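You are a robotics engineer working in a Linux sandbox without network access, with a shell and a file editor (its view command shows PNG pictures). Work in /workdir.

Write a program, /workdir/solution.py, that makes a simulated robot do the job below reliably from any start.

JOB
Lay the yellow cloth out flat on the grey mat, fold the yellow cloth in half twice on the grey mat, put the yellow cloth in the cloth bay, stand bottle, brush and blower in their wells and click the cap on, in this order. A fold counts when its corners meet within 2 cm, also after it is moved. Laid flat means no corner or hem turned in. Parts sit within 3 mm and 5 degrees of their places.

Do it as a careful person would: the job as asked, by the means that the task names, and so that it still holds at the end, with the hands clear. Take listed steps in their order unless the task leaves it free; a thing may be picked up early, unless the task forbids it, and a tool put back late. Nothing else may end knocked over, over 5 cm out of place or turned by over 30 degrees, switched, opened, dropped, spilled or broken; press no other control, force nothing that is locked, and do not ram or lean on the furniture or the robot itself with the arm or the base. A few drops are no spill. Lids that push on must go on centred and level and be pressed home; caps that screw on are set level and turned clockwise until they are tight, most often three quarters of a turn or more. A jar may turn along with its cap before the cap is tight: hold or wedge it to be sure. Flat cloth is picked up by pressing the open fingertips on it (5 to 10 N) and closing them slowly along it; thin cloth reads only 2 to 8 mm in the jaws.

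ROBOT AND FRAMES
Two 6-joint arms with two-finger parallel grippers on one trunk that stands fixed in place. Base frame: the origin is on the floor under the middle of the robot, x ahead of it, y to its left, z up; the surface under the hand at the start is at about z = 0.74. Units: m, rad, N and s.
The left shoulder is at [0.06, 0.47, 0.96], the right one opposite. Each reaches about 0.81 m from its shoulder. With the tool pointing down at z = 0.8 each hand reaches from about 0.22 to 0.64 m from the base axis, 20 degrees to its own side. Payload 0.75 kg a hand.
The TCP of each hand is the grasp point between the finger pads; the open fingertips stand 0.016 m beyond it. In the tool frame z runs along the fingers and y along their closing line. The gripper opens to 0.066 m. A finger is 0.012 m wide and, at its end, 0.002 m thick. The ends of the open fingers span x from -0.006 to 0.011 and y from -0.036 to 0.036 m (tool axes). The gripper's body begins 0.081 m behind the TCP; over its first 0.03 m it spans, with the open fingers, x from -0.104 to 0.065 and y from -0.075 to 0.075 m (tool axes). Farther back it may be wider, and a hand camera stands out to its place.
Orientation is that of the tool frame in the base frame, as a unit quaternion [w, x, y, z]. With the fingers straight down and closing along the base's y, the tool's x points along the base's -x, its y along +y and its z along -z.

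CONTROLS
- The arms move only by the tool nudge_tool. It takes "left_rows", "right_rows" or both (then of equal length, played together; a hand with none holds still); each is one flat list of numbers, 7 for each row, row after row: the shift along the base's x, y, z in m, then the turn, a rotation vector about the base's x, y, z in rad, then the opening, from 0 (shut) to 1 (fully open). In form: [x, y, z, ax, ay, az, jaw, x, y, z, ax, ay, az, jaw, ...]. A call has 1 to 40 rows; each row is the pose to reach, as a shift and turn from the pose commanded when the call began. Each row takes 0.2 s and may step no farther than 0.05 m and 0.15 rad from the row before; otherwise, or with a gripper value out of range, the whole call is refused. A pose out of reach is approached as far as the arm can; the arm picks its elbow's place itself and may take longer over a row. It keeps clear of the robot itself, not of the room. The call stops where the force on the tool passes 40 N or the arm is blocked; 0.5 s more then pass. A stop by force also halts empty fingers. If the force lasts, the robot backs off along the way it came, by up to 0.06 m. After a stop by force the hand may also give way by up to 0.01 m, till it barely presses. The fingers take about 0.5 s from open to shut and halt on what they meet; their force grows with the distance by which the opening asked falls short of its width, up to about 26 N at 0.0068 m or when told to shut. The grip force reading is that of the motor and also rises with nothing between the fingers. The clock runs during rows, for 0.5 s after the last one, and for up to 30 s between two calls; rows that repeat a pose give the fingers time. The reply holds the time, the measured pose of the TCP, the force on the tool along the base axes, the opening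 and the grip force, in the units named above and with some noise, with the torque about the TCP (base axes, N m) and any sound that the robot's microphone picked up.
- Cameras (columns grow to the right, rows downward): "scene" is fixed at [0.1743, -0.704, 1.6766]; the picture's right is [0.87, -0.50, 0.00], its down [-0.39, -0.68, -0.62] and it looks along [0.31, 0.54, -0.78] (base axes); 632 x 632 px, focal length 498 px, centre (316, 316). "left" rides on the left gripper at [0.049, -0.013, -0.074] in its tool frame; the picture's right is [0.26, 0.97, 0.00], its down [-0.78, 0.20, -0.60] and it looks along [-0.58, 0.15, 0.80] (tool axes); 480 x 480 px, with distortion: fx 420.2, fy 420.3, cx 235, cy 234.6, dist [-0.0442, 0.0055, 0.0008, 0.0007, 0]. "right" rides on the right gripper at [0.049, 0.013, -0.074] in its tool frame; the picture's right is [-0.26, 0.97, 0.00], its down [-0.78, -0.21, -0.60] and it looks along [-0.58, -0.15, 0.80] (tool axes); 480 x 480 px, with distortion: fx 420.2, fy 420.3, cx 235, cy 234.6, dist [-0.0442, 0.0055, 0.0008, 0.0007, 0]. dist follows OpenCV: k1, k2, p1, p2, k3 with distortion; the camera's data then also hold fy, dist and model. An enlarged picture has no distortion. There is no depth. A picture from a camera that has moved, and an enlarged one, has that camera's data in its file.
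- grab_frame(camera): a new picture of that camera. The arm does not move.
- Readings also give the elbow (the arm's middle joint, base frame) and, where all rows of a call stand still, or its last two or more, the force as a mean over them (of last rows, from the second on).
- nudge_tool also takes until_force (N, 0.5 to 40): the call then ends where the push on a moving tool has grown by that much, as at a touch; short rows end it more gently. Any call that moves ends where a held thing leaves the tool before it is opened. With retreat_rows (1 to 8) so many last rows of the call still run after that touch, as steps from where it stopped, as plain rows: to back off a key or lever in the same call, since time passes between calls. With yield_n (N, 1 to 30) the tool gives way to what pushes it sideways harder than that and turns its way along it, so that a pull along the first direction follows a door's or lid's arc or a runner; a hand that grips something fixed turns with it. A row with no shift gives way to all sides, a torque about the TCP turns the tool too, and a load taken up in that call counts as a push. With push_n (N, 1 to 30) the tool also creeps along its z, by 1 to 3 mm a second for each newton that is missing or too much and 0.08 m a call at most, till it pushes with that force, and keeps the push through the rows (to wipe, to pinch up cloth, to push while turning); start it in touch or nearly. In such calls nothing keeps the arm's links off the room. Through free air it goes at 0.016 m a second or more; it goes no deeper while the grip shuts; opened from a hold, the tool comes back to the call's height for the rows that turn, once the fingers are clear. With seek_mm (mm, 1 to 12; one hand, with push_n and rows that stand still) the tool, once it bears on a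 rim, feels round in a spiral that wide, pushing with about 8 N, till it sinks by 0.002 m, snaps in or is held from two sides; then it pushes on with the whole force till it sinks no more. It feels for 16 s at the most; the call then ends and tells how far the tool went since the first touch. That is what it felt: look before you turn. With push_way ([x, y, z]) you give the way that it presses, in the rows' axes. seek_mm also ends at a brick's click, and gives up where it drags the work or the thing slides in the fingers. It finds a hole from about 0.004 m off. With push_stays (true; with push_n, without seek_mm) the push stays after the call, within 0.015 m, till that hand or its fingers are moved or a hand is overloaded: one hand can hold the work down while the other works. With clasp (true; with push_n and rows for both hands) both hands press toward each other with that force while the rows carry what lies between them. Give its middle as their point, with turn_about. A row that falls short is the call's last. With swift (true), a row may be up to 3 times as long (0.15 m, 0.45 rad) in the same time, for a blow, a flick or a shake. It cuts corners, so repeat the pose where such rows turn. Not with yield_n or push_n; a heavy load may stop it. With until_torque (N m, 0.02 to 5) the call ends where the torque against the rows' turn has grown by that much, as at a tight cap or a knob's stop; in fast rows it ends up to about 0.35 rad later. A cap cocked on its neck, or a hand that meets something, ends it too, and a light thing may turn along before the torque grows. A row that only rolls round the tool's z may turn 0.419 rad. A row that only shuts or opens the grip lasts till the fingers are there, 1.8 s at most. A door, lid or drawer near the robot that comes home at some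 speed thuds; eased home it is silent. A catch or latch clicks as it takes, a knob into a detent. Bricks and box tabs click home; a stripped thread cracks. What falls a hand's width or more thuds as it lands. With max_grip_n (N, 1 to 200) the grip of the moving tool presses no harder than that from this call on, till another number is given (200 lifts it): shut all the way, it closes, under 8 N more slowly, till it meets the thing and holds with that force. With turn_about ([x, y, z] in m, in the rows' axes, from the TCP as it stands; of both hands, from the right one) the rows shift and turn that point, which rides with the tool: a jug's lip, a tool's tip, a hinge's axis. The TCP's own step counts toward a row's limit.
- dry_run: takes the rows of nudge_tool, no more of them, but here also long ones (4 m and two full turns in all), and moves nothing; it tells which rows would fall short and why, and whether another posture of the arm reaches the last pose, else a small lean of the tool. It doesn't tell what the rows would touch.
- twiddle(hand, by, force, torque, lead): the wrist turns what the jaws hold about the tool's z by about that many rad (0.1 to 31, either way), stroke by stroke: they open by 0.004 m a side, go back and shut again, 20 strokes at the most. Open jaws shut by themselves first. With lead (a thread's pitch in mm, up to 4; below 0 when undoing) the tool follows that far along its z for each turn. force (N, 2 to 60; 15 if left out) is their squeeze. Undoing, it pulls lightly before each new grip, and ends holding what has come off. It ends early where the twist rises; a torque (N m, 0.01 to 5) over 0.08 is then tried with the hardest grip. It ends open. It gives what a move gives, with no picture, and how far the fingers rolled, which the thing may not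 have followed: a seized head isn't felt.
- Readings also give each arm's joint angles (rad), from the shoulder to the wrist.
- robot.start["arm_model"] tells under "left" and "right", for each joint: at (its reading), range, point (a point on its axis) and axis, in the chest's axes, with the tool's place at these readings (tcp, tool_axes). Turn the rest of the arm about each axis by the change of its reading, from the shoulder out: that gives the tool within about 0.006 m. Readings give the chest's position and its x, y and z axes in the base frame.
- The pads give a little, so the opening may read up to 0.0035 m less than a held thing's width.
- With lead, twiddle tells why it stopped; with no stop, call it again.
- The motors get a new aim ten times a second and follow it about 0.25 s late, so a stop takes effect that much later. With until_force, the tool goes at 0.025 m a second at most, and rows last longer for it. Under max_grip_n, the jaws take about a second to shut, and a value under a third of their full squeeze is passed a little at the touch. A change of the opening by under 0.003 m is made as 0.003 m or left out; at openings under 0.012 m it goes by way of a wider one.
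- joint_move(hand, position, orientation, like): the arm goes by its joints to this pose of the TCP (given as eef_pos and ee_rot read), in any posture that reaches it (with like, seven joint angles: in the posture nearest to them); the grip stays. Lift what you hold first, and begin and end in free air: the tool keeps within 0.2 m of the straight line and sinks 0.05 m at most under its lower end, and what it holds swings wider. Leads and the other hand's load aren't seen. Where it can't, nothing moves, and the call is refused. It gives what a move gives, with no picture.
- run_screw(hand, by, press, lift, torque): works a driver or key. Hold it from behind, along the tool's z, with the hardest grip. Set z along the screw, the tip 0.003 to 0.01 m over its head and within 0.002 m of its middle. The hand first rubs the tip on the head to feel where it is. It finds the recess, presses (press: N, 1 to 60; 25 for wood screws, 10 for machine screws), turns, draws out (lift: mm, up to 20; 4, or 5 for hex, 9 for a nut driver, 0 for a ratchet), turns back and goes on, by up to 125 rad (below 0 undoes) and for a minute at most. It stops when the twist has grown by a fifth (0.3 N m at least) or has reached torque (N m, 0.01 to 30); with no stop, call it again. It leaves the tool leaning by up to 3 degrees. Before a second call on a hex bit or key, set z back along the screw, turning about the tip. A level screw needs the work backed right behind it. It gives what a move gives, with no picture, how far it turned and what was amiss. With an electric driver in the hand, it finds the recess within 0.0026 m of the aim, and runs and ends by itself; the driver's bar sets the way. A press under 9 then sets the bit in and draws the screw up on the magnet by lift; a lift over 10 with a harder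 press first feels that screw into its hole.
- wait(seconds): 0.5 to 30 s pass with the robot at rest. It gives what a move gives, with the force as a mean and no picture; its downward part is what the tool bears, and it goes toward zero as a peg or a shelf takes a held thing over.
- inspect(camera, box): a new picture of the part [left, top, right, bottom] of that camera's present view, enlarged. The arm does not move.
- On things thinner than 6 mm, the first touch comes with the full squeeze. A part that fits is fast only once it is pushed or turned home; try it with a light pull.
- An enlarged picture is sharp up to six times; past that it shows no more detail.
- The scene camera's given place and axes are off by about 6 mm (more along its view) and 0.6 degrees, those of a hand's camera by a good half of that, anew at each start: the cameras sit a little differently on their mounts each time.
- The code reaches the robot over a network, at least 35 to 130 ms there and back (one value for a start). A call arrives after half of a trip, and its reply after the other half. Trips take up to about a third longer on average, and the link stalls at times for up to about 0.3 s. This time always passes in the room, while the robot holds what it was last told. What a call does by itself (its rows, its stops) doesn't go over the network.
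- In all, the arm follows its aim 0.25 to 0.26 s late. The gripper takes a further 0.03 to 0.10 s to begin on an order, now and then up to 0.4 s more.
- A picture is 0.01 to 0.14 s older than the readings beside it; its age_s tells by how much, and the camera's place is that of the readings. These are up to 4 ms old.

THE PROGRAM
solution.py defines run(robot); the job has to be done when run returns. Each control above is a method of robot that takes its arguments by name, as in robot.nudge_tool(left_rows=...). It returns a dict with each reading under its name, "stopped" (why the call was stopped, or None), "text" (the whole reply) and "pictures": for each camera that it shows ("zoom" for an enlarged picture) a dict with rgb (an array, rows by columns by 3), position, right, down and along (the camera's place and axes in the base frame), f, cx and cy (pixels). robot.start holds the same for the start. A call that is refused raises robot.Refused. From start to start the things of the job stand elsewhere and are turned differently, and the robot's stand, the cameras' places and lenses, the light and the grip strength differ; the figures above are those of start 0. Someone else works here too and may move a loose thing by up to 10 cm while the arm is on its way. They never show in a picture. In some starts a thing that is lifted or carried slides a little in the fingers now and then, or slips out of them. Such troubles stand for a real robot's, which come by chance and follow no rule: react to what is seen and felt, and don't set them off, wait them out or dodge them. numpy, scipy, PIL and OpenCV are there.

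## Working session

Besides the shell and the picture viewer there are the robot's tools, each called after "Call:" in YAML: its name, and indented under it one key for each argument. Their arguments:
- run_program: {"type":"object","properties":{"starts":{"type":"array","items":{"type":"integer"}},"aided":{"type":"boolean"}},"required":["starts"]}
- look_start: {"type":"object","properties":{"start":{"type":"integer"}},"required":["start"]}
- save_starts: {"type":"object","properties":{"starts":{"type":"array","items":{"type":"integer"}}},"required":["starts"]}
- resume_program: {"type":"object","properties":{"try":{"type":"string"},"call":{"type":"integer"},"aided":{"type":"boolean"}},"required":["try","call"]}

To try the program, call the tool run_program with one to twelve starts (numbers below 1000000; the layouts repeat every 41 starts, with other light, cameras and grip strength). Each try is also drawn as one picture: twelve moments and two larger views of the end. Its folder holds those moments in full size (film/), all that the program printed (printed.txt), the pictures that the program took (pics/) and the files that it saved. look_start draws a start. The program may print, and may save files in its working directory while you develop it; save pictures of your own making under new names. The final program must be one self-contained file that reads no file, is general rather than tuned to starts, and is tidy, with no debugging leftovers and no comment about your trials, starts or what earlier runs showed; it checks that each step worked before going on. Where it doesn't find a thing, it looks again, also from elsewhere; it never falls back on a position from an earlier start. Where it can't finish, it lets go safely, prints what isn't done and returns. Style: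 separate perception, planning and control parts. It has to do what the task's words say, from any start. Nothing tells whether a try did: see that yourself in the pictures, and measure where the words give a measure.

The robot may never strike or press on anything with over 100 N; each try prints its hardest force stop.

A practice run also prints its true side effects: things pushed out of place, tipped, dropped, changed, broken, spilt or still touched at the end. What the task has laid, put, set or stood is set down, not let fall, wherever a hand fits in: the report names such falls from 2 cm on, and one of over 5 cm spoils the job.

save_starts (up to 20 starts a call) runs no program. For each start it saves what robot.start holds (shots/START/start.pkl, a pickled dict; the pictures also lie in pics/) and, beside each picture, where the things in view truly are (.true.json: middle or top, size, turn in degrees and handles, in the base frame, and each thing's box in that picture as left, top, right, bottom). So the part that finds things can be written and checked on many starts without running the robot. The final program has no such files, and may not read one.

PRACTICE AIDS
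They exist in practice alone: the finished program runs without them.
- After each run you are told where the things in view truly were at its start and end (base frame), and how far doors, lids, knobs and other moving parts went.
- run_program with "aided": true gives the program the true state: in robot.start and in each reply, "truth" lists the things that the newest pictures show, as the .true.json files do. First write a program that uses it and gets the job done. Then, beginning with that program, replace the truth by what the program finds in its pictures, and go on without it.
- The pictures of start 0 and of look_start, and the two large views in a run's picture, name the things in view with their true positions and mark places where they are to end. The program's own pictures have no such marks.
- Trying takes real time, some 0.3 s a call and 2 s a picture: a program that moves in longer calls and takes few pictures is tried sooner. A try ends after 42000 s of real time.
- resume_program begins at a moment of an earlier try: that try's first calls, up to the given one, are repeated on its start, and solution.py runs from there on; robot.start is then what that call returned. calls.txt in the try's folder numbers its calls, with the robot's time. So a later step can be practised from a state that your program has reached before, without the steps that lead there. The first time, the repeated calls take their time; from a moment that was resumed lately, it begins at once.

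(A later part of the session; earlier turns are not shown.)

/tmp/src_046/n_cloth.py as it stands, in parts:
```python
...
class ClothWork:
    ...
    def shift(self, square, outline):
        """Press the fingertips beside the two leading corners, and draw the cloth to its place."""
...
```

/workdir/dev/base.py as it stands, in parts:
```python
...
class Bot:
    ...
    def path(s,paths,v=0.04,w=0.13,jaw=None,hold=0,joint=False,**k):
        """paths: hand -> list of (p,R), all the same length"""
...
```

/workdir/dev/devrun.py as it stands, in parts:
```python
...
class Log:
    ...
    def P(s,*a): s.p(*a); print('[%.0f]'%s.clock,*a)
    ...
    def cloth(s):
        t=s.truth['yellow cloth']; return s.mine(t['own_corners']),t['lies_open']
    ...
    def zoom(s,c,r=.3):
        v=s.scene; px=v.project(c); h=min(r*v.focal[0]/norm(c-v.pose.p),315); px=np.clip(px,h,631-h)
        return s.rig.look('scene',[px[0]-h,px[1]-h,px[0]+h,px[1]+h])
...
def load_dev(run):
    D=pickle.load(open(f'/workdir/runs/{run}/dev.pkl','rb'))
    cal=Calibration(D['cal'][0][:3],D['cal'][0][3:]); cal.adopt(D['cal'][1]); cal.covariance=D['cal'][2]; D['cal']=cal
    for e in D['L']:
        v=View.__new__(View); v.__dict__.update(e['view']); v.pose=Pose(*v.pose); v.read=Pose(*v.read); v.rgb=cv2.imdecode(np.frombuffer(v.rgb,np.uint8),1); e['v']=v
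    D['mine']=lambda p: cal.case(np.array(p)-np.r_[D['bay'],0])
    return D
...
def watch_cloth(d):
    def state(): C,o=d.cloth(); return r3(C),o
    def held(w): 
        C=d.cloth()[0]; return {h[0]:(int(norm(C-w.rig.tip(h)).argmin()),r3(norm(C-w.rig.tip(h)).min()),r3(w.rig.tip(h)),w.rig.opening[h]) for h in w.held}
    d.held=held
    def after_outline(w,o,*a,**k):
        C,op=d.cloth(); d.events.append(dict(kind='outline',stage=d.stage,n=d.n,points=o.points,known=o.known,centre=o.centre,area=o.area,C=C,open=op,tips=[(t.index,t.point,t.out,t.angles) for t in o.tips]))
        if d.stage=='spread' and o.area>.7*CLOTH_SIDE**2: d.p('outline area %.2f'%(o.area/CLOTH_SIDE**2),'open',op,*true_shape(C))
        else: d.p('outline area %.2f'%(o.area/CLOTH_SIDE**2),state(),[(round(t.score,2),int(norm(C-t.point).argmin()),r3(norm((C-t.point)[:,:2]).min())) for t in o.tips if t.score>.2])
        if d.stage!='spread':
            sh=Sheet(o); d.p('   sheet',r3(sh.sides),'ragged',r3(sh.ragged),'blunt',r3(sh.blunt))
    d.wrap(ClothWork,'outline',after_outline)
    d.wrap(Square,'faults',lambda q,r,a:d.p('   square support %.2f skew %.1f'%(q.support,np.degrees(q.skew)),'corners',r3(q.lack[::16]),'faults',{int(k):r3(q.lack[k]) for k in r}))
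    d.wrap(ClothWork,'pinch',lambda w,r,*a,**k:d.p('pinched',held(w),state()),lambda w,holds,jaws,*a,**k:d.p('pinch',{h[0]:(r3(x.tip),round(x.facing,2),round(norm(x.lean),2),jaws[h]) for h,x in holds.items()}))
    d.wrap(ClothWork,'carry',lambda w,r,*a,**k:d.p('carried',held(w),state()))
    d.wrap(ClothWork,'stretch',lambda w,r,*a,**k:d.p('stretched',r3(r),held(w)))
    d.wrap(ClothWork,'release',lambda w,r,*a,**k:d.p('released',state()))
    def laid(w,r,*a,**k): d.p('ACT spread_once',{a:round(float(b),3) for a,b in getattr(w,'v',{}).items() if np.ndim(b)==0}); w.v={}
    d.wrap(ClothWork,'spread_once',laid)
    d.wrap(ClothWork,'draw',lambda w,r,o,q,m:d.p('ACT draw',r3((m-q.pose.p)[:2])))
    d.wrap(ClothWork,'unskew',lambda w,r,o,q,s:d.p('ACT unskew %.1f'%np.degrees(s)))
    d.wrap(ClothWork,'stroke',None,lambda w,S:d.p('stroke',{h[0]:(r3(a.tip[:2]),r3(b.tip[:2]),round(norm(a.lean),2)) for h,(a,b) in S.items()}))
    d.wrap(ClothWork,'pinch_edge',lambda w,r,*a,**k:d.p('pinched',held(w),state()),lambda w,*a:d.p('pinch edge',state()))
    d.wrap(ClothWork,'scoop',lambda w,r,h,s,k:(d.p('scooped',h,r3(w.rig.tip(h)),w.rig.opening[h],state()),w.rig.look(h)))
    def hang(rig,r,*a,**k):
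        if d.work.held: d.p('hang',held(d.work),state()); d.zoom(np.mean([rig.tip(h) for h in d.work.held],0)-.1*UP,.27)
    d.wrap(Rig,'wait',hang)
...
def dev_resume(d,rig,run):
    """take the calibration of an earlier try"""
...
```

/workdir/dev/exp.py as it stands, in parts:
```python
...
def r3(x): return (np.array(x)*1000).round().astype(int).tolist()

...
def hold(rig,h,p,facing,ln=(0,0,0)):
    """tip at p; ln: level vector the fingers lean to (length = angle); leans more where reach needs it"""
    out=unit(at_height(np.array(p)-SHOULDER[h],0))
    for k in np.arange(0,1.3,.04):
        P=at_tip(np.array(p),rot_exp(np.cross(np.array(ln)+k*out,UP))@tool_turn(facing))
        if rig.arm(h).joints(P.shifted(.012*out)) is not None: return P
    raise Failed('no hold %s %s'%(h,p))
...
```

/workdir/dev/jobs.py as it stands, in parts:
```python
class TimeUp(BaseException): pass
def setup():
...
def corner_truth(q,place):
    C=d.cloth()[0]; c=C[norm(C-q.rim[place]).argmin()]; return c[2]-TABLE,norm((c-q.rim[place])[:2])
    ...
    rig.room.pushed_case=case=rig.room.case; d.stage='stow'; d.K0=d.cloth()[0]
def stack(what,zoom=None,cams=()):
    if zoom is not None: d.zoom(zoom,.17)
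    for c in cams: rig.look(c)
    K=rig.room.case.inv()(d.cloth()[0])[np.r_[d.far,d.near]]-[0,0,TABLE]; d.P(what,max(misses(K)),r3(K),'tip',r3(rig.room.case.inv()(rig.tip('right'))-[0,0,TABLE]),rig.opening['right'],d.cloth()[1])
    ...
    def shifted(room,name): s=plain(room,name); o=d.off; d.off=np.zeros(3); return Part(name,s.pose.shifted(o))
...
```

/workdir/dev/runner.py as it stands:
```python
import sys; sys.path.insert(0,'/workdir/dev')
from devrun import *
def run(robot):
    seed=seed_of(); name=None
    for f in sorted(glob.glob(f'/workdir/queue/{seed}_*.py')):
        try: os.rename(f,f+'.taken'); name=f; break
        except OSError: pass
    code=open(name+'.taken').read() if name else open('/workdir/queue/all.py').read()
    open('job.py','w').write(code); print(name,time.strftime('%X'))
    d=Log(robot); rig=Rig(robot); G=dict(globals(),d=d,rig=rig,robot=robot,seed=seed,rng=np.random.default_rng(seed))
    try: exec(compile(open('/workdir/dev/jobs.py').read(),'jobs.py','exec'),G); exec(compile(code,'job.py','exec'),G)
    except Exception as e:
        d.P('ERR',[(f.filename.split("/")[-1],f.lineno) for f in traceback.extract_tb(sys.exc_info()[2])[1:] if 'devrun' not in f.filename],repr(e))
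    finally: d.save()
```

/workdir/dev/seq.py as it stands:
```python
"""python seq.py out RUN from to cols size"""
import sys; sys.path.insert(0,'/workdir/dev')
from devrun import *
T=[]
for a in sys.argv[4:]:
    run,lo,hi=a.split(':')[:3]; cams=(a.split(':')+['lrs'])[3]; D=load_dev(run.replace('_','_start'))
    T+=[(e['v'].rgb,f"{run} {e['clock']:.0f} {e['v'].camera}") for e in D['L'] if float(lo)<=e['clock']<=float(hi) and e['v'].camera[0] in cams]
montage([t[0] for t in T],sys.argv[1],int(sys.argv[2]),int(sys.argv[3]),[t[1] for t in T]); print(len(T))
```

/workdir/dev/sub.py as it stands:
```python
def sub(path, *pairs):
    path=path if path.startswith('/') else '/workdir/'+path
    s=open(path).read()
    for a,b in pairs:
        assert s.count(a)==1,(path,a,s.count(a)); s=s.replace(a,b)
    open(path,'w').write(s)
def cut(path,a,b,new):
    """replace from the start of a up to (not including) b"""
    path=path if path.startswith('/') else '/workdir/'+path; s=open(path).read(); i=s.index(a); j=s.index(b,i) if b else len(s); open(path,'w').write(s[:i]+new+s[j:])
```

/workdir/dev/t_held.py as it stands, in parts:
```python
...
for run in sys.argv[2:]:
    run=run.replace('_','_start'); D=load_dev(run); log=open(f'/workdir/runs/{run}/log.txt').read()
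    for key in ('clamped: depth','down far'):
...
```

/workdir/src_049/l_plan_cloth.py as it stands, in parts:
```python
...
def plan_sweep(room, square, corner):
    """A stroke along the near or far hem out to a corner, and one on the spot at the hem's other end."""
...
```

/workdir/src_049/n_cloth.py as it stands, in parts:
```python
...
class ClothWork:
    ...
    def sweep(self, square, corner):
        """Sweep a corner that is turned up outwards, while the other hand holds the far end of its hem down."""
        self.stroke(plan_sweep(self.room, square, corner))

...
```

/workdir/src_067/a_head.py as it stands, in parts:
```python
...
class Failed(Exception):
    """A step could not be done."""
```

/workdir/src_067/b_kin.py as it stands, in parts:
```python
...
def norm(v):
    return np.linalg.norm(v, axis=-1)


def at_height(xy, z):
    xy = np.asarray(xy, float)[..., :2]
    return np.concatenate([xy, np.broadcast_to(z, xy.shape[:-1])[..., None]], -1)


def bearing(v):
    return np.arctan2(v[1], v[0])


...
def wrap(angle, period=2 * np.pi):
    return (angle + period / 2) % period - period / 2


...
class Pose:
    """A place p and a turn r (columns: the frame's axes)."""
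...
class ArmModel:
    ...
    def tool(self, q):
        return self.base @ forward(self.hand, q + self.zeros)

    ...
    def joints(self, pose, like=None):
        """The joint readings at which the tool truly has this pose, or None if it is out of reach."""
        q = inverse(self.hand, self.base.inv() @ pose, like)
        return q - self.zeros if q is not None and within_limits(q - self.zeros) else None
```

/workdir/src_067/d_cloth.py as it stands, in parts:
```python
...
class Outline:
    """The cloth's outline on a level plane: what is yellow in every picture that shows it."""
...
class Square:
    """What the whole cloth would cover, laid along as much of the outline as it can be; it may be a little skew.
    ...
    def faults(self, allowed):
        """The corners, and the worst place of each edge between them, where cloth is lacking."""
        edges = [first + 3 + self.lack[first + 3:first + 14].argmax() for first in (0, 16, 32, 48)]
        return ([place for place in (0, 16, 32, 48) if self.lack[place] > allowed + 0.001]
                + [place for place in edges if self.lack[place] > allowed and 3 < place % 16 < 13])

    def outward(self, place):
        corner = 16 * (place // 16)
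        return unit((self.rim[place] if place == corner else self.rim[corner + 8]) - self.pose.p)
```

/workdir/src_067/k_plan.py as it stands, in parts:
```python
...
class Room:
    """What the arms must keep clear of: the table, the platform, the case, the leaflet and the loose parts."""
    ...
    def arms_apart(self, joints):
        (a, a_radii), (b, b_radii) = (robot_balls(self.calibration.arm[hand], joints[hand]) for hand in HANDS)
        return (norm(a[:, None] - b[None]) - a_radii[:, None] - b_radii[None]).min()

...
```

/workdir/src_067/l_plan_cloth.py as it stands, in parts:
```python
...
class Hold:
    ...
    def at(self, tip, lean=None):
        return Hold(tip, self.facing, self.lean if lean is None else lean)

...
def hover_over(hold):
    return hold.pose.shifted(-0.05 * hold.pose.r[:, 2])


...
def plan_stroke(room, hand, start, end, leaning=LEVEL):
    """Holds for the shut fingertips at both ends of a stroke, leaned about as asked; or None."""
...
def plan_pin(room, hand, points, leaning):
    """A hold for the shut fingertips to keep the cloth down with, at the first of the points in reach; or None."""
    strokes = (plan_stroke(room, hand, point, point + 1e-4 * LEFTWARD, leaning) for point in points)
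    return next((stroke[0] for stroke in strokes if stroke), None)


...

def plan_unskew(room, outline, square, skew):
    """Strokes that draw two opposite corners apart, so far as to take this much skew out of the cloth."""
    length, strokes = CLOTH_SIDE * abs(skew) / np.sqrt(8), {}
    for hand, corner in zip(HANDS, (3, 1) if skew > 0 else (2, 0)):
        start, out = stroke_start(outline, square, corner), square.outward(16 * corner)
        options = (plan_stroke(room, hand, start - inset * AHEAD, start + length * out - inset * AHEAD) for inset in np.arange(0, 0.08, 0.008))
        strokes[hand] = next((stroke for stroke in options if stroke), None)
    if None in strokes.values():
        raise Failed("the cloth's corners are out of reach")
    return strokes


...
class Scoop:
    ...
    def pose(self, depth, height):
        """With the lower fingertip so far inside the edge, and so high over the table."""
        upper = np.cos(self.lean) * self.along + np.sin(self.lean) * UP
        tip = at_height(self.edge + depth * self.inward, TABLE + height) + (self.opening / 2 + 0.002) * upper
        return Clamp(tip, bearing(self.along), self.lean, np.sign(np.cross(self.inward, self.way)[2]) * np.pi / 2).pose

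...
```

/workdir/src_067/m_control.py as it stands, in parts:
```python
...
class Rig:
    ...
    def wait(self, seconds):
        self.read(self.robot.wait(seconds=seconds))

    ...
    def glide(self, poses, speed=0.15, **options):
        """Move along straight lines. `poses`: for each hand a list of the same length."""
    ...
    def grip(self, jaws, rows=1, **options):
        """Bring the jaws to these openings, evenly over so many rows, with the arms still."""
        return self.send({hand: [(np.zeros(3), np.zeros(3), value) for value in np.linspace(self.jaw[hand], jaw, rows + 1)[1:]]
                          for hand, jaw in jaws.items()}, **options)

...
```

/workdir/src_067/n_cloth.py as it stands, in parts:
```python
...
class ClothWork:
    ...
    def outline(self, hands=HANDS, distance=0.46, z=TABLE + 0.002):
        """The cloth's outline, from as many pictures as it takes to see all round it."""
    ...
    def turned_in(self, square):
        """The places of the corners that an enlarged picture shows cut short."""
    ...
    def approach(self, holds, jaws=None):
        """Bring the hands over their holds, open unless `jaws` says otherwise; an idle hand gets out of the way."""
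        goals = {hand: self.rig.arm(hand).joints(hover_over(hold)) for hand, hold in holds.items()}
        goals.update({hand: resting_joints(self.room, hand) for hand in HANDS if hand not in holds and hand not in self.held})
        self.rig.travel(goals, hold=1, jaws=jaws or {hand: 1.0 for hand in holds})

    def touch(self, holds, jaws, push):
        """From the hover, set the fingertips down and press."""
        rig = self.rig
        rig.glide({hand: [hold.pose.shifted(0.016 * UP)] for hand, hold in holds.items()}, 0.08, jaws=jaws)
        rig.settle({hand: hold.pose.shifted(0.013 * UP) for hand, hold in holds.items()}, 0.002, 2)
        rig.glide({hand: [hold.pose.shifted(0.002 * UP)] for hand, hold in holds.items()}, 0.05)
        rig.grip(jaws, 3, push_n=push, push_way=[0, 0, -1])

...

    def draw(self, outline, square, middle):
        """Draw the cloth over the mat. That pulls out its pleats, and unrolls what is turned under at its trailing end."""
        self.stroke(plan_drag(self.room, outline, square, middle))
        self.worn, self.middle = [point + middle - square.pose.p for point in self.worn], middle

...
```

```bash
cd /workdir; cat > /tmp/e.py <<'E'
import sys; sys.path.insert(0,'/workdir/dev')
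from sub import *
sub('src/l_plan_cloth.py',('''def plan_unskew(''','''def plan_sweeps(room, square, places):
    """Strokes from the cloth out over corners that lack cloth: for each hand the worst one that it can reach."""
    strokes = {}
    for place in sorted(places, key=lambda place: -square.lack[place]):
        corner, out = square.rim[place], square.outward(place)
        start = corner - np.clip(2 * square.lack[place] + 0.03, 0.068, 0.15) * out
        for hand in sorted(HANDS, key=lambda hand: SIDE[hand] * (corner - square.pose.p)[1]):
            options = (plan_stroke(room, hand, start, corner - short * out, 0.35 * out) for short in (0.004, 0.014, 0.024))
            stroke = hand not in strokes and next((stroke for stroke in options if stroke), None)
            if stroke and all(room.arms_apart({hand: room.calibration.arm[hand].joints(ours.pose), other: room.calibration.arm[other].joints(theirs.pose)})
                              > ARM_GAP for other in strokes for ours, theirs in zip(stroke, strokes[other])):
                strokes[hand] = stroke
                break
    if not strokes:
        raise Failed("the cloth's corners are out of reach")
    return strokes


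def plan_unskew('''))
sub('src/n_cloth.py',('''    def draw(self, outline, square, middle):''','''    def sweep(self, square, places, skim=0.003, press=0):
        """Push corners that are turned in on top back out, with the shut fingertips skimming over the cloth."""
        rig, strokes = self.rig, plan_sweeps(self.room, square, places)
        firsts, shut = {hand: first for hand, (first, _) in strokes.items()}, {hand: 0.0 for hand in strokes}
        self.approach(firsts, shut)
        self.touch(firsts, shut, 5.0)
        heights = {hand: rig.tip(hand)[2] + skim for hand in strokes}
        rig.glide({hand: [hold.at(at_height(hold.tip, heights[hand])).pose for hold in stroke] for hand, stroke in strokes.items()}, 0.05)
        if press:
            rig.grip(shut, press, push_n=5.0, push_way=[0, 0, -1])
        rig.glide({hand: [rig.tool(hand).shifted(0.015 * UP), hover_over(last)] for hand, (_, last) in strokes.items()}, 0.1)

    def draw(self, outline, square, middle):'''))
sub('dev/jobs.py',('def stack(what','''def resume_spread(run):
    dev_resume(d,rig,run); setup(); d.stage='spread'; w.middle=at_height(d.cloth()[0].mean(0),TABLE)
def see():
    global o,q
    o=w.outline(); q=Square(o); f=q.faults(.008); c=w.turned_in(q)
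    d.P('lack',r3(q.lack[::16]),'z,T',[tuple(r3(np.array(corner_truth(q,p)))) for p in (0,16,32,48)],'curls',c,d.cloth()[1],'skew %.1f'%np.degrees(q.skew)); return f
def stack(what'''))
E
python /tmp/e.py; cat > queue/48_a.py <<'E'
resume_spread('053_start48')
f=see()
S=plan_sweeps(rig.room,q,[32]); d.P({h:(r3(a.tip),r3(b.tip),r3(a.lean)) for h,(a,b) in S.items()})
w.sweep(q,[32]); f=see()
w.sweep(q,[32],.002,15); f=see()
E
cat dev/lib.py | head -20; cmp solution.py dev/runner.py
```

```text
import os,glob,pickle,sys,json
os.environ.setdefault('OMP_NUM_THREADS','1'); os.environ.setdefault('OPENBLAS_NUM_THREADS','1')
for _f in sorted(glob.glob('/workdir/src/*.py')): exec(compile(open(_f).read(),_f,'exec'))
np.set_printoptions(precision=4,suppress=True,linewidth=170)
from montage import montage
def rd_joints(r):
    return {h:np.array(r[h+'_joint angles'])[[0,1,3,4,5,6]]*[SIDE[h],1,1,SIDE[h],1,SIDE[h]] for h in HANDS}
def mkview(cam,pic,r): return View(cam,pic,rd_joints(r),{h:r[h+'_opening'] for h in HANDS})
def shot(i):
    s=pickle.load(open(f'/workdir/shots/{i}/start.pkl','rb')); T={}
    for c in ['scene','left','right']:
        for x in json.load(open(f'/workdir/shots/{i}/pics/000_{c}.true.json'))['things']: T[x['name']]=x
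    return {c:mkview(c,s['pictures'][c],s) for c in s['pictures']},T
SHOTS=list(range(46))+[82,83,1000,2001]
def load_log(run):
    L=pickle.load(open(f'/workdir/runs/{run}/log.pkl','rb'))
    for e in L:
        v=View.__new__(View); v.__dict__.update(e['view']); v.pose=Pose(*v.pose); v.read=Pose(*v.read); e['v']=v
    return L
def load_cal(seed):
```

Call:
resume_program:
  try: "053_start48"
  call: 163
  aided: true

```text
start 48: the program ran to its end; ended at 303 s after 58 calls; force stops 0; side effects: none; picture: runs/068_start48/film.png
truly, at the start (base frame, m): yellow cloth middle [0.58, 0.338, 0.759], its own corners [[0.463, 0.362, 0.747], [0.513, 0.298, 0.741], [0.648, 0.248, 0.742], [0.602, 0.437, 0.741]], 28% lying open; grey mat top [0.485, -0.02, 0.74], turned -90.0 degrees; cloth bay top [0.473, -0.37, 0.752], turned -90.0 degrees; screen cleaner bottle middle [0.307, -0.289, 0.799], turned -148.0 degrees; red vent brush middle [0.304, -0.39, 0.79], turned 98.0 degrees; black dust blower middle [0.328, -0.486, 0.798], turned -170.0 degrees; blue spray cap middle [0.329, -0.34, 0.762], turned -90.0 degrees; cleaning board middle [0.467, -0.37, 0.744], turned -90.0 degrees; blue cleaning case middle [0.502, -0.37, 0.762], turned -90.0 degrees
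truly, at the end (base frame, m): yellow cloth middle [0.531, 0.057, 0.742], its own corners [[0.687, -0.106, 0.743], [0.37, -0.095, 0.741], [0.377, 0.219, 0.743], [0.668, 0.183, 0.759]], 99% lying open; grey mat top [0.485, -0.02, 0.74], turned -90.0 degrees; cloth bay top [0.473, -0.37, 0.752], turned -90.0 degrees; screen cleaner bottle middle [0.329, -0.413, 0.799], turned -133.0 degrees; red vent brush middle [0.278, -0.345, 0.75], turned 15.0 degrees; black dust blower middle [0.328, -0.486, 0.798], turned -170.0 degrees; blue spray cap middle [0.329, -0.34, 0.762], turned -90.0 degrees; cleaning board middle [0.467, -0.37, 0.744], turned -90.0 degrees
/workdir/queue/48_a.py 09:48:29
[258] lack [4, 2, 17, 3] z,T [(1, 2), (3, 1), (19, 36), (2, 1)] curls [] 0.99 skew -1.2
[258] {'left': ([553, 77, 740], [599, 122, 740], [411, -33, 0])}
[278] lack [2, 2, 20, 3] z,T [(1, 2), (3, 1), (19, 33), (3, 0)] curls [] 0.99 skew -1.0
[302] lack [4, 4, 22, 5] z,T [(1, 3), (3, 1), (19, 34), (3, 2)] curls [] 0.99 skew -1.2
real 184
```

```bash
cd /workdir/dev; grep -n "def admits" -B32 -A16 ../src/k_plan.py; cat > /tmp/t.py <<'E'
import sys; sys.path.insert(0,'/workdir/dev')
from devrun import *
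D=load_dev('068_start48'); room=Room(D['cal']); room.leaflet=Pose(*D['leaflet']); room.leaflet_half=LEAFLET_HALF+.02
print(r3(room.leaflet.p),np.degrees(bearing(room.leaflet.r[:,0])),r3(D['cal'].mat.p))
e=[e for e in D['events'] if e['kind']=='ears'][0]; print(r3(e['rim'][::16]),r3(e['C']))
E
python /tmp/t.py; python seq.py /tmp/a.png 6 250 068_48:0:400:s
```

```text
34-        x, y, _ = self.calibration.case.inv()(point)
35-        before_leaflet = self.leaflet.inv()(point)[0] < 0 or abs(self.leaflet.inv()(point)[1]) > self.leaflet_half
36-        return bool(-0.225 < x < 0.32 and -0.36 < y < 0.8 and before_leaflet)
37-
38-    def distance(self, points, skip=()):
39-        """How far points are from all but the table."""
40-        in_case, (x, y, z) = self.case.inv()(points), self.leaflet.inv()(points).T
41-        before = (z - TABLE) * np.sin(LEAFLET_LEAN) - x * np.cos(LEAFLET_LEAN)
42-        gaps = [np.maximum(before, np.maximum(z - LEAFLET_TOP, np.abs(y) - self.leaflet_half))]
43-        if "case" not in skip:
44-            to_wall = BAY_HALF - np.abs(in_case[:, :2]).max(1)
45-            outside = np.minimum(box_distance(in_case, CASE_BOX, CASE_TOP), box_distance(in_case, BOARD_BOX, BOARD_TOP))
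46-            gaps.append(np.where((to_wall > 0) & (not self.bay_filled), np.hypot(to_wall, np.maximum(z - CASE_TOP, 0)), outside))
47-        gaps += [part.distance(points) for name, part in self.parts.items() if name not in skip]
48-        return np.min(gaps, 0)
49-
50-    def clearance(self, hand, q, opening=JAW_SPAN, skip=(), load=None):
51-        """The arm's least gap to the room; its fingers may touch the table. `load`: balls in the tool frame."""
52-        arm = self.calibration.arm[hand]
53-        tool = arm.tool(q)
54-        centres, radii = (column[FINGER_BALLS:-10] for column in robot_balls(arm, q))
55-        gaps = [np.minimum(self.distance(centres, skip), centres[:, 2] - TABLE) - radii,
56-                box_distance(centres, (-1, PLATFORM_FRONT - 0.03, -1, 1), PLATFORM_TOP) - radii,
57-                self.distance(tool(finger_points(opening)), skip)]
58-        if load is not None:
59-            gaps.append(self.distance(tool(load[:, :3]), skip) - load[:, 3])
60-        return min(gap.min() for gap in gaps)
61-
62-    def arms_apart(self, joints):
63-        (a, a_radii), (b, b_radii) = (robot_balls(self.calibration.arm[hand], joints[hand]) for hand in HANDS)
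64-        return (norm(a[:, None] - b[None]) - a_radii[:, None] - b_radii[None]).min()
65-
66:    def admits(self, hand, pose, opening, margin=0.01, joints=None, **options):
67-        """The joint readings for a pose that is well within reach and clear, also of the other arm's `joints`."""
68-        arm = self.calibration.arm[hand]
69-        q = arm.joints(pose)
70-        farther = pose.shifted(0.016 * unit(at_height(pose.p - SHOULDER[hand], 0)))
71-        if q is None or q[4] < LEAST_WRIST_BEND or arm.joints(farther) is None:
72-            return None
73-        if joints is not None and self.arms_apart({**joints, hand: q}) < ARM_GAP:
74-            return None
75-        return q if self.clearance(hand, q, opening, **options) >= margin else None
76-
77-
78-def straight_path(arm, q, poses, counts=None):
79-    """Joint readings that take the tool from q along straight lines through the poses, or None."""
80-    path, last = [q], arm.tool(q)
81-    for k, pose in enumerate(poses):
82-        count = counts[k] if counts else steps_between(last, pose)
[735, 35, 0] -7.191749563659849 [485, -16, 0]
[[286, -182, 740], [601, -191, 740], [602, 125, 740], [287, 133, 740]] [[600, -191, 743], [284, -181, 741], [288, 133, 742], [582, 95, 759]]
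14
```

View /tmp/a.png

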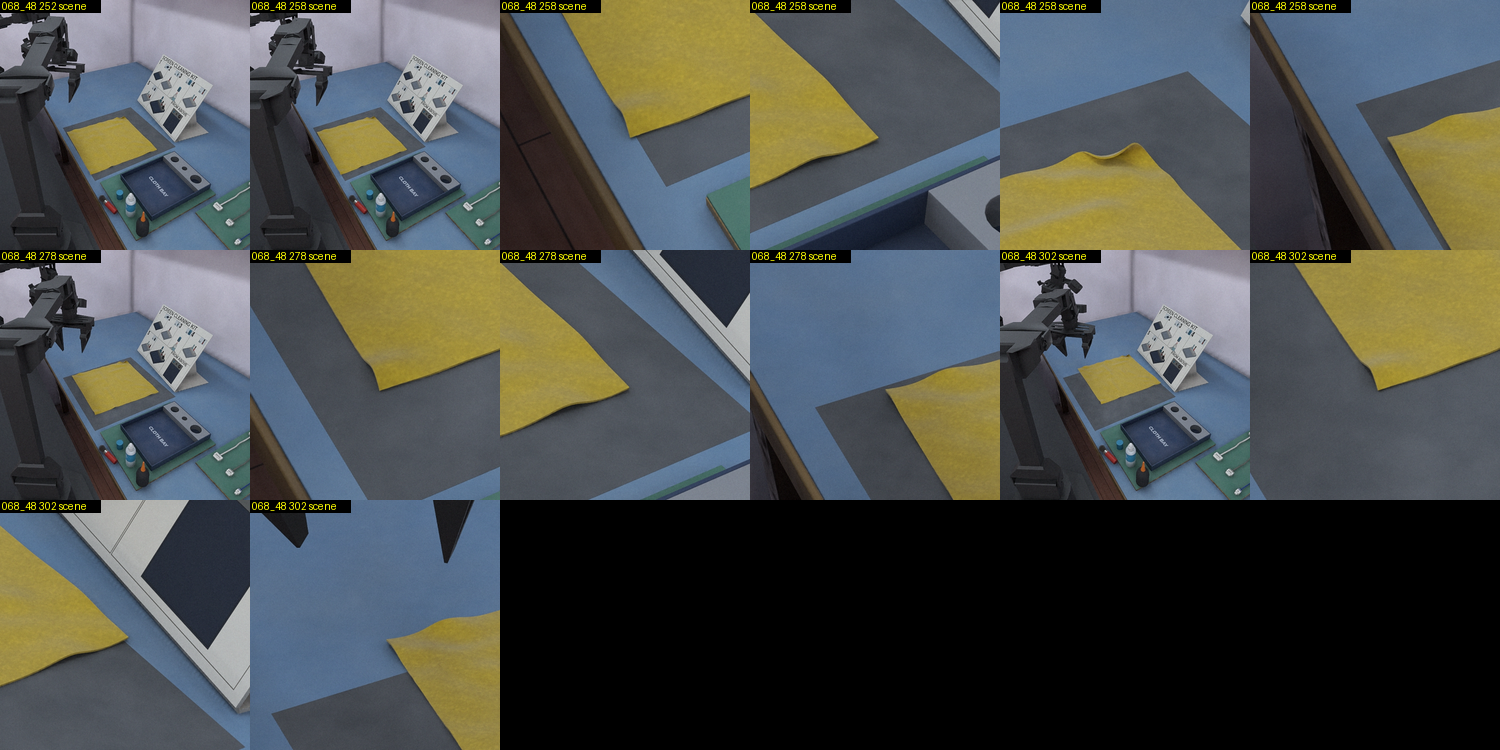

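```bash
cd /workdir; grep -E "push_n|^(2[0-9]) " runs/068_start48/trace.txt | cut -c1-170 | head -12; cat > /tmp/e.py <<'E'
import sys; sys.path.insert(0,'/workdir/dev')
from sub import *
cut('src/l_plan_cloth.py','def plan_sweeps(','def plan_unskew(','''def plan_sweep(room, square, place):
    """A hand and its stroke from the cloth out over a corner, and a hold for the other hand to keep the cloth down with."""
    corner, out = square.rim[place], square.outward(place)
    start = corner - np.clip(2 * square.lack[place] + 0.03, 0.068, 0.15) * out
    hand, other = HANDS if corner[1] > square.pose.p[1] else HANDS[::-1]
    for short in (0.004, 0.014):
        stroke = plan_stroke(room, hand, start, corner - short * out, 0.35 * out)
        for behind in np.arange(0.1, 0.25, 0.03) if stroke else ():
            pin = plan_pin(room, other, [start - behind * out], 0.3 * SIDE[hand] * -LEFTWARD)
            if pin and room.arms_apart({name: room.calibration.arm[name].joints(hold.pose)
                                        for name, hold in ((hand, stroke[0]), (other, pin))}) > ARM_GAP:
                return hand, stroke, {other: pin}
    raise Failed("the cloth's corners are out of reach")


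''')
cut('src/n_cloth.py','    def sweep(','    def draw(self, outline','''    def sweep(self, square, place, skim=0.005, press=0, pinned=True):
        """Push a corner that is turned in on top back out, with the shut fingertips skimming over the cloth."""
        rig, (hand, stroke, pin) = self.rig, plan_sweep(self.room, square, place)
        firsts = {hand: stroke[0], **(pin if pinned else {})}
        shut = {name: 0.0 for name in firsts}
        self.approach(firsts, shut)
        self.touch(firsts, shut, 5.0)
        height = rig.tip(hand)[2] + skim
        rig.glide({hand: [hold.at(at_height(hold.tip, height)).pose for hold in stroke]}, 0.05)
        if press:
            rig.grip({hand: 0.0}, press, push_n=5.0, push_way=[0, 0, -1])
        rig.shift({name: [0.045 * UP, 0.02 * UP] for name in firsts}, 0.1)

''')
E
python /tmp/e.py; cat > queue/48_a.py <<'E'
resume_spread('053_start48')
o=Outline.__new__(Outline); e=[e for e in load_dev('068_start48')['events'] if e['kind']=='outline'][0]; o.points,o.known,o.centre=e['points'],e['known'],e['centre']; q=Square(o)
def after(rig,r,poses,speed=.15,**k):
    if speed==.05 and len(list(poses.values())[0])==2:
        h=list(poses)[0]; d.zoom(rig.tip(h),.08); d.P('swept: tip',r3(rig.tip(h)),'asked',r3(poses[h][1](TIP)),'corners',r3(d.cloth()[0]))
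d.wrap(Rig,'glide',after)
d.P(r3(d.cloth()[0]))
w.sweep(q,32,.005); see()
w.sweep(q,32,.003,15); see()
E
```

```text
20 265.4 {'left_rows': 4} ('l', [545, 60, 774], [-13, 14, 3], 0.0) ('r', [354, -420, 1074], [6, 1, 2], 0.0657) 
21 266.4 {'left_rows': 2} ('l', [548, 60, 771], [-3, 3, 3], 0.0) ('r', [353, -420, 1074], [7, 2, 1], 0.0657) 
22 267.4 {'left_rows': 2} ('l', [545, 63, 766], [15, -15, -6], 0.0) ('r', [353, -420, 1074], [8, 0, 2], 0.0657) 
23 268.2 {'left_rows': 1} ('l', [548, 61, 766], [-4, 3, 4], 0.0) ('r', [353, -420, 1074], [6, 2, 1], 0.0657) 
24 269.3 {'left_rows': 3, 'push_n': 5.0, 'push_way': [0, 0, -1]} ('l', [549, 61, 760], [-7, 7, 6], 0.0) ('r', [353, -421, 1074], [5, 2, 2], 0.0657) 
25 271.3 {'left_rows': 7} ('l', [591, 105, 761], [-16, 12, 4], 0.0) ('r', [353, -421, 1074], [6, 2, 2], 0.0657) 
26 272.9 {'left_rows': 5} ('l', [572, 109, 798], [15, -13, -5], 0.0) ('r', [353, -421, 1074], [4, 1, 1], 0.0657) 
27 276.1 {'left_rows': 13, 'right_rows': 13} ('l', [280, 79, 1070], [7, -10, 2], 0.0661) ('r', [275, -144, 1074], [-7, -10, -8], 0.0657) 
44 288.7 {'left_rows': 3, 'push_n': 5.0, 'push_way': [0, 0, -1]} ('l', [586, 96, 762], [-12, 10, 7], 0.0) ('r', [352, -421, 1069], [9, 2, 3], 0.0657) 
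46 294.4 {'left_rows': 15, 'push_n': 5.0, 'push_way': [0, 0, -1]} ('l', [636, 146, 762], [-16, 10, 10], 0.0) ('r', [352, -421, 1069], [7, 1, 1], 0.0657) 
```

Call:
resume_program:
  try: "053_start48"
  call: 163
  aided: true

```text
start 48: the program ran to its end; ended at 309 s after 51 calls; force stops 0; side effects: none; picture: runs/069_start48/film.png
truly, at the start (base frame, m): yellow cloth middle [0.58, 0.338, 0.759], its own corners [[0.463, 0.362, 0.747], [0.513, 0.298, 0.741], [0.648, 0.248, 0.742], [0.602, 0.437, 0.741]], 28% lying open; grey mat top [0.485, -0.02, 0.74], turned -90.0 degrees; cloth bay top [0.473, -0.37, 0.752], turned -90.0 degrees; screen cleaner bottle middle [0.307, -0.289, 0.799], turned -148.0 degrees; red vent brush middle [0.304, -0.39, 0.79], turned 98.0 degrees; black dust blower middle [0.328, -0.486, 0.798], turned -170.0 degrees; blue spray cap middle [0.329, -0.34, 0.762], turned -90.0 degrees; cleaning board middle [0.467, -0.37, 0.744], turned -90.0 degrees; blue cleaning case middle [0.502, -0.37, 0.762], turned -90.0 degrees
truly, at the end (base frame, m): yellow cloth middle [0.464, -0.012, 0.742], its own corners [[0.614, -0.166, 0.743], [0.3, -0.163, 0.741], [0.324, 0.151, 0.743], [0.614, 0.119, 0.764]], 94% lying open; grey mat top [0.485, -0.02, 0.74], turned -90.0 degrees; cloth bay top [0.473, -0.37, 0.752], turned -90.0 degrees; screen cleaner bottle middle [0.329, -0.413, 0.799], turned -133.0 degrees; red vent brush middle [0.278, -0.345, 0.75], turned 15.0 degrees; black dust blower middle [0.328, -0.486, 0.798], turned -170.0 degrees; blue spray cap middle [0.329, -0.34, 0.762], turned -90.0 degrees; cleaning board middle [0.467, -0.37, 0.744], turned -90.0 degrees
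/workdir/queue/48_a.py 09:53:19
[252] [[601, -188, 743], [285, -178, 741], [289, 136, 742], [583, 98, 759]]
[269] swept: tip [597, 121, 745] asked [599, 122, 749] corners [[605, -179, 743], [288, -172, 741], [300, 143, 743], [611, 128, 757]]
[279] lack [7, 3, 3, 3] z,T [(1, 3), (3, 2), (23, 22), (3, 4)] curls [] 0.98 skew 0.8
[296] swept: tip [603, 121, 743] asked [610, 128, 746] corners [[614, -160, 743], [299, -166, 741], [323, 147, 743], [615, 122, 764]]
[307] lack [8, 7, 5, 5] z,T [(1, 6), (3, 5), (24, 33), (3, 6)] curls [] 0.94 skew 3.5
real 187
```

```bash
cd /workdir/dev; python seq.py /tmp/a.png 6 250 069_48:260:400:s;  awk '$2>258 && $2<272' ../runs/069_start48/trace.txt | cut -c1-190
```

```text
12
2 258.1 {'left_rows': 13} ('l', [526, 56, 802], [3, -2, 4], 0.0) ('r', [227, -175, 1109], [-5, -7, -4], 0.0657) 
3 261.3 {'right_rows': 13} ('l', [525, 57, 800], [2, -2, 3], 0.0) ('r', [423, -83, 802], [3, 3, 3], 0.0) 
4 262.7 {'left_rows': 4, 'right_rows': 4} ('l', [544, 55, 772], [-13, 13, 3], 0.0) ('r', [424, -70, 772], [-10, -9, 4], 0.0) 
5 263.6 {'left_rows': 2, 'right_rows': 2} ('l', [546, 58, 770], [2, -3, 3], 0.0) ('r', [426, -69, 771], [-3, -2, 3], 0.0) 
6 264.6 {'right_rows': 2} ('l', [546, 58, 769], [3, -3, 3], 0.0) ('r', [422, -70, 769], [1, 0, 2], 0.0) 
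7 265.6 {'left_rows': 2, 'right_rows': 2} ('l', [544, 58, 760], [-8, 8, 7], 0.0) ('r', [424, -68, 762], [-9, -8, 4], 0.0) 
8 266.8 {'left_rows': 3, 'right_rows': 3, 'push_n': 5.0, 'push_way': [0, 0, -1]} ('l', [545, 58, 760], [-12, 11, 8], 0.0) ('r', [427, -66, 759], [-10, -9, 8], 0.0) 
9 268.9 {'left_rows': 8} ('l', [590, 102, 762], [-15, 12, 4], 0.0) ('r', [428, -66, 759], [-8, -7, 9], 0.0) 
11 270.4 {'left_rows': 4, 'right_rows': 4} ('l', [591, 104, 803], [0, 2, -5], 0.0) ('r', [427, -69, 796], [6, 5, -6], 0.0) 
```

View /tmp/a.png

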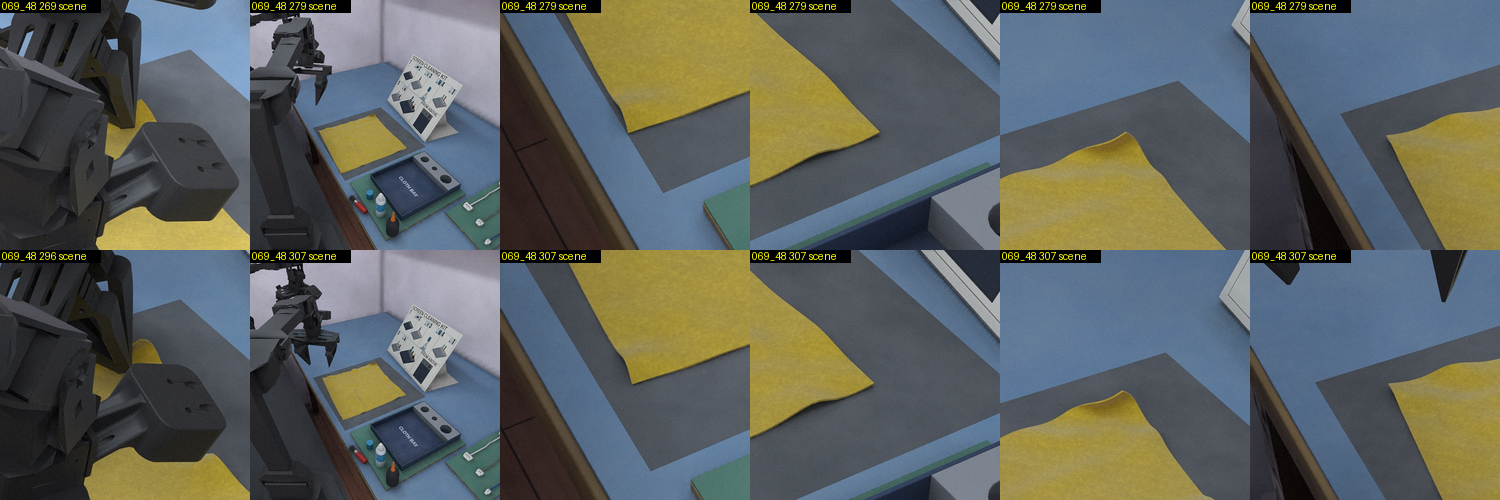

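```bash
cd /workdir; cat > queue/48_a.py <<'E'
resume_spread('053_start48')
o=Outline.__new__(Outline); e=[e for e in load_dev('068_start48')['events'] if e['kind']=='outline'][0]; o.points,o.known,o.centre=e['points'],e['known'],e['centre']; q=Square(o)
hand,stroke,pin=plan_sweep(rig.room,q,32); firsts={hand:stroke[0],**pin}; shut={h:0. for h in firsts}; out=q.outward(32); R=np.array([out,np.cross(UP,out),UP]).T; c0=q.rim[32].copy()
def show(what):
    d.zoom(c0,.07); d.P(what,'tip',r3((rig.tip(hand)-c0)@R),'corner',r3((d.cloth()[0][3]-c0)@R),'others',r3(d.cloth()[0][:3,:2]))
show('start')
w.approach(firsts,shut); w.touch(firsts,shut,5.); z=rig.tip(hand)[2]
def go(along,h,speed=.05): rig.glide({hand:[stroke[1].at(at_height(c0+along*out,z+h)).pose]},speed)
go(-.068,.012); show('raised')
go(-.035,.010); show('mid')
go(-.012,.010); show('end')
go(-.012,-.001); rig.grip({hand:0.},3,push_n=5.,push_way=[0,0,-1]); show('pressed')
go(-.012,.035); show('up')
go(-.03,.03); go(-.03,.008); go(-.006,.008); go(-.006,-.001); rig.grip({hand:0.},3,push_n=5.,push_way=[0,0,-1]); show('pressed'); rig.wait(8); show('waited')
go(-.006,.04); show('up'); rig.wait(3); show('later')
E
```

```text
(no output)
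```

Call:
resume_program:
  try: "053_start48"
  call: 163
  aided: true

```text
start 48: the program ran to its end; ended at 293 s after 31 calls; force stops 0; side effects: screen cloth is still touched; picture: runs/070_start48/film.png
truly, at the start (base frame, m): yellow cloth middle [0.58, 0.338, 0.759], its own corners [[0.463, 0.362, 0.747], [0.513, 0.298, 0.741], [0.648, 0.248, 0.742], [0.602, 0.437, 0.741]], 28% lying open; grey mat top [0.485, -0.02, 0.74], turned -90.0 degrees; cloth bay top [0.473, -0.37, 0.752], turned -90.0 degrees; screen cleaner bottle middle [0.307, -0.289, 0.799], turned -148.0 degrees; red vent brush middle [0.304, -0.39, 0.79], turned 98.0 degrees; black dust blower middle [0.328, -0.486, 0.798], turned -170.0 degrees; blue spray cap middle [0.329, -0.34, 0.762], turned -90.0 degrees; cleaning board middle [0.467, -0.37, 0.744], turned -90.0 degrees; blue cleaning case middle [0.502, -0.37, 0.762], turned -90.0 degrees
truly, at the end (base frame, m): yellow cloth middle [0.444, -0.031, 0.742], its own corners [[0.597, -0.195, 0.743], [0.284, -0.18, 0.741], [0.29, 0.132, 0.742], [0.594, 0.112, 0.758]], 98% lying open; grey mat top [0.485, -0.02, 0.74], turned -90.0 degrees; cloth bay top [0.473, -0.37, 0.752], turned -90.0 degrees; screen cleaner bottle middle [0.329, -0.413, 0.799], turned -133.0 degrees; red vent brush middle [0.278, -0.345, 0.75], turned 15.0 degrees; black dust blower middle [0.328, -0.486, 0.798], turned -170.0 degrees; blue spray cap middle [0.329, -0.34, 0.762], turned -90.0 degrees; leaflet middle [0.823, 0.0, 0.873], turned -98.0 degrees; cleaning board middle [0.467, -0.37, 0.744], turned -90.0 degrees; blue cleaning case middle [0.502, -0.37, 0.762], turned -90.0 degrees
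/workdir/queue/48_a.py 09:57:44
[252] start tip [-267, 265, 349] corner [-32, -6, 19] others [[601, -188], [285, -178], [289, 136]]
[267] raised tip [-69, 4, 6] corner [-32, -4, 19] others [[601, -187], [286, -177], [289, 136]]
[268] mid tip [-36, -1, 15] corner [-31, -4, 19] others [[601, -187], [286, -177], [289, 136]]
[269] end tip [-12, -2, 18] corner [-8, 3, 15] others [[601, -187], [286, -177], [289, 136]]
[272] pressed tip [-10, -5, 4] corner [-6, -1, 0] others [[600, -187], [287, -177], [289, 136]]
[273] up tip [-14, 5, 28] corner [-11, 3, 17] others [[600, -187], [287, -177], [289, 136]]
[279] pressed tip [-5, -2, 4] corner [-4, 3, 0] others [[600, -187], [287, -177], [289, 136]]
[287] waited tip [-4, -3, 4] corner [-3, 2, 0] others [[600, -187], [287, -176], [289, 136]]
[289] up tip [-7, 4, 33] corner [-10, 3, 17] others [[600, -187], [287, -176], [289, 136]]
[293] later tip [-7, 5, 34] corner [-10, 3, 18] others [[600, -187], [287, -176], [289, 136]]
real 248
```

```bash
cd /workdir/dev; cat > t_ears3.py <<'E'
import sys; sys.path.insert(0,'/workdir/dev')
from devrun import *
R=[]
for p in sorted(glob.glob('/workdir/runs/0[56][23789]_start*')+glob.glob('/workdir/runs/07*')):
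    try: D=pickle.load(open(p+'/dev.pkl','rb'))
    except Exception: continue
    draws=[int(l[1:].split()[0]) for l in open(p+'/log.txt') if 'ACT draw' in l]; lays=[int(l[1:].split()[0]) for l in open(p+'/log.txt') if 'ACT spread_once' in l]
    for e in D['events']:
        if e['kind']!='ears': continue
        last=max([n for n in lays if n<e['n']],default=0); nd=sum(last<n<e['n'] for n in draws)
        for k in (0,16,32,48):
            c=e['C'][norm(e['C']-e['rim'][k]).argmin()]; A={cam[0]:round(np.degrees(a)) for pl,cam,a in e['angles'] if pl==k and a is not None}
            R.append((p[14:].replace('start',''),k,nd,r3(e['lack'][k]),r3(c[2]-TABLE),r3(norm((c-e['rim'][k])[:2])),A))
pickle.dump(R,open('/tmp/ears3.pkl','wb'))
R=[r for r in R if r[2]>0]; print(len(R))
print('T>=13:'); 
for r in sorted([r for r in R if r[5]>=13 and r[3]<22],key=lambda r:(r[4]>9,r[5])): print(r[0],'k',r[1],'d',r[2],'lack',r[3],'z',r[4],'T',r[5],r[6])
G=[r for r in R if r[5]<13]; print('good',len(G),'lack hist',np.bincount([r[3] for r in G]))
print('good with min angle>112:',[(r[0],r[3],r[4],r[5],r[6]) for r in G if r[6] and min(r[6].values())>112])
print('good with max angle>130:',len([r for r in G if r[6] and max(r[6].values())>130]),'no view',len([r for r in G if not r[6]]))
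E
python t_ears3.py
```

```text
640
T>=13:
053_75 k 0 d 2 lack 9 z 1 T 13 {'l': 145, 'r': 149}
053_56 k 32 d 2 lack 9 z 7 T 14 {'r': 85, 's': 91}
053_56 k 32 d 4 lack 10 z 7 T 14 {'r': 82, 's': 90}
053_56 k 32 d 5 lack 11 z 7 T 14 {'r': 81, 's': 87}
062_82 k 0 d 1 lack 17 z 1 T 14 {'r': 105, 's': 106}
067_157 k 0 d 1 lack 12 z 1 T 14 {'l': 114, 'r': 144, 's': 154}
053_56 k 48 d 1 lack 17 z 3 T 15 {'l': 100}
053_56 k 32 d 1 lack 13 z 7 T 15 {'r': 79, 's': 87}
053_56 k 32 d 3 lack 12 z 7 T 15 {'r': 85, 's': 87}
062_85 k 0 d 1 lack 7 z 1 T 16 {'l': 132, 'r': 128}
062_85 k 0 d 1 lack 9 z 1 T 18 {'r': 125}
067_147 k 32 d 1 lack 12 z 6 T 18 {'r': 79, 's': 83}
052_2 k 32 d 1 lack 12 z 4 T 19 {'r': 103, 's': 110}
053_69 k 16 d 1 lack 14 z 5 T 19 {'l': 122}
053_75 k 0 d 1 lack 11 z 1 T 19 {'l': 128, 'r': 126}
053_58 k 0 d 2 lack 19 z 1 T 35 {'s': 133}
053_69 k 16 d 2 lack 14 z 1 T 36 {'l': 103, 's': 133}
067_162 k 0 d 2 lack 19 z 3 T 36 {'s': 141}
067_162 k 0 d 1 lack 20 z 2 T 38 {}
053_69 k 16 d 1 lack 19 z 1 T 41 {'l': 132}
067_157 k 32 d 1 lack 21 z 1 T 53 {}
067_157 k 32 d 2 lack 20 z 1 T 53 {'r': 156}
053_48 k 32 d 1 lack 2 z 18 T 13 {'r': 72, 's': 80}
062_102 k 16 d 1 lack 4 z 18 T 13 {'l': 69, 's': 100}
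067_162 k 0 d 1 lack 14 z 26 T 13 {'s': 128}
062_83 k 48 d 2 lack 16 z 13 T 14 {'l': 115}
067_162 k 0 d 2 lack 16 z 26 T 14 {'r': 130, 's': 128}
053_56 k 16 d 2 lack 2 z 15 T 15 {'l': 79, 's': 79}
067_155 k 16 d 1 lack 5 z 11 T 15 {'l': 118, 's': 136}
067_155 k 16 d 2 lack 5 z 11 T 15 {'l': 118, 's': 137}
053_56 k 32 d 1 lack 10 z 10 T 16 {'r': 85, 's': 91}
052_16 k 48 d 3 lack 8 z 26 T 17 {'s': 162}
052_16 k 48 d 3 lack 11 z 26 T 17 {'r': 115, 's': 148}
052_16 k 48 d 1 lack 19 z 27 T 18 {'l': 121, 's': 161}
052_16 k 48 d 2 lack 9 z 26 T 18 {'r': 108, 's': 160}
052_16 k 48 d 4 lack 15 z 25 T 19 {'r': 109, 's': 163}
052_7 k 32 d 2 lack 7 z 18 T 22 {'r': 119, 's': 138}
052_7 k 32 d 1 lack 4 z 19 T 23 {'r': 112, 's': 138}
052_7 k 32 d 4 lack 5 z 19 T 23 {'r': 114, 's': 139}
052_7 k 32 d 4 lack 6 z 19 T 24 {'r': 122, 's': 131}
052_7 k 32 d 3 lack 7 z 19 T 25 {'r': 127, 's': 136}
053_69 k 0 d 2 lack 20 z 18 T 30 {}
053_58 k 32 d 2 lack 19 z 18 T 33 {'s': 120}
067_162 k 32 d 2 lack 17 z 16 T 34 {'r': 139, 's': 132}
053_48 k 32 d 2 lack 15 z 19 T 35 {'r': 92, 's': 102}
053_48 k 32 d 4 lack 13 z 19 T 35 {'r': 86, 's': 109}
053_58 k 32 d 1 lack 20 z 18 T 35 {}
053_48 k 32 d 1 lack 13 z 19 T 36 {'r': 83, 's': 94}
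053_48 k 32 d 3 lack 16 z 19 T 36 {'r': 90, 's': 105}
067_162 k 32 d 1 lack 19 z 16 T 36 {}
062_92 k 32 d 2 lack 14 z 14 T 40 {'r': 110, 's': 119}
062_92 k 32 d 1 lack 10 z 14 T 41 {'r': 98}
good 559 lack hist [ 12  89  94 104 105  50  36  24  12   9   5   6   4   4   2   2   1]
good with min angle>112: [('052_1', 2, 1, 4, {'r': 119, 's': 115}), ('052_27', 3, 6, 1, {'s': 114}), ('052_27', 2, 5, 2, {'s': 113}), ('052_9', 4, 1, 5, {'l': 118, 's': 115}), ('052_9', 5, 1, 4, {'l': 124, 's': 113}), ('052_9', 3, 1, 5, {'l': 120, 's': 113}), ('053_48', 4, 2, 4, {'r': 115, 's': 122}), ('053_56', 4, 1, 6, {'r': 127, 's': 125}), ('053_56', 4, 1, 4, {'r': 133, 's': 127}), ('053_56', 5, 1, 6, {'r': 122, 's': 121}), ('053_56', 5, 1, 5, {'r': 124, 's': 119}), ('053_58', 4, 5, 7, {'r': 117, 's': 115}), ('053_58', 13, 17, 11, {'s': 126}), ('053_58', 10, 17, 6, {'s': 132}), ('053_73', 6, 1, 4, {'l': 115, 'r': 116}), ('053_73', 7, 1, 5, {'l': 135, 'r': 116}), ('053_75', 12, 10, 12, {'l': 143, 'r': 152, 's': 146}), ('053_75', 11, 10, 11, {'l': 142, 's': 146}), ('062_84', 8, 4, 11, {'r': 114, 's': 119}), ('062_84', 2, 3, 2, {'r': 121, 's': 115}), ('062_91', 3, 1, 4, {'l': 121, 's': 115}), ('062_92', 9, 1, 8, {'l': 142}), ('062_92', 7, 1, 7, {'l': 140, 'r': 119}), ('067_155', 4, 1, 3, {'r': 141, 's': 114}), ('067_157', 10, 2, 12, {'l': 122, 'r': 152}), ('067_162', 4, 1, 0, {'l': 134, 's': 114})]
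good with max angle>130: 26 no view 10
```

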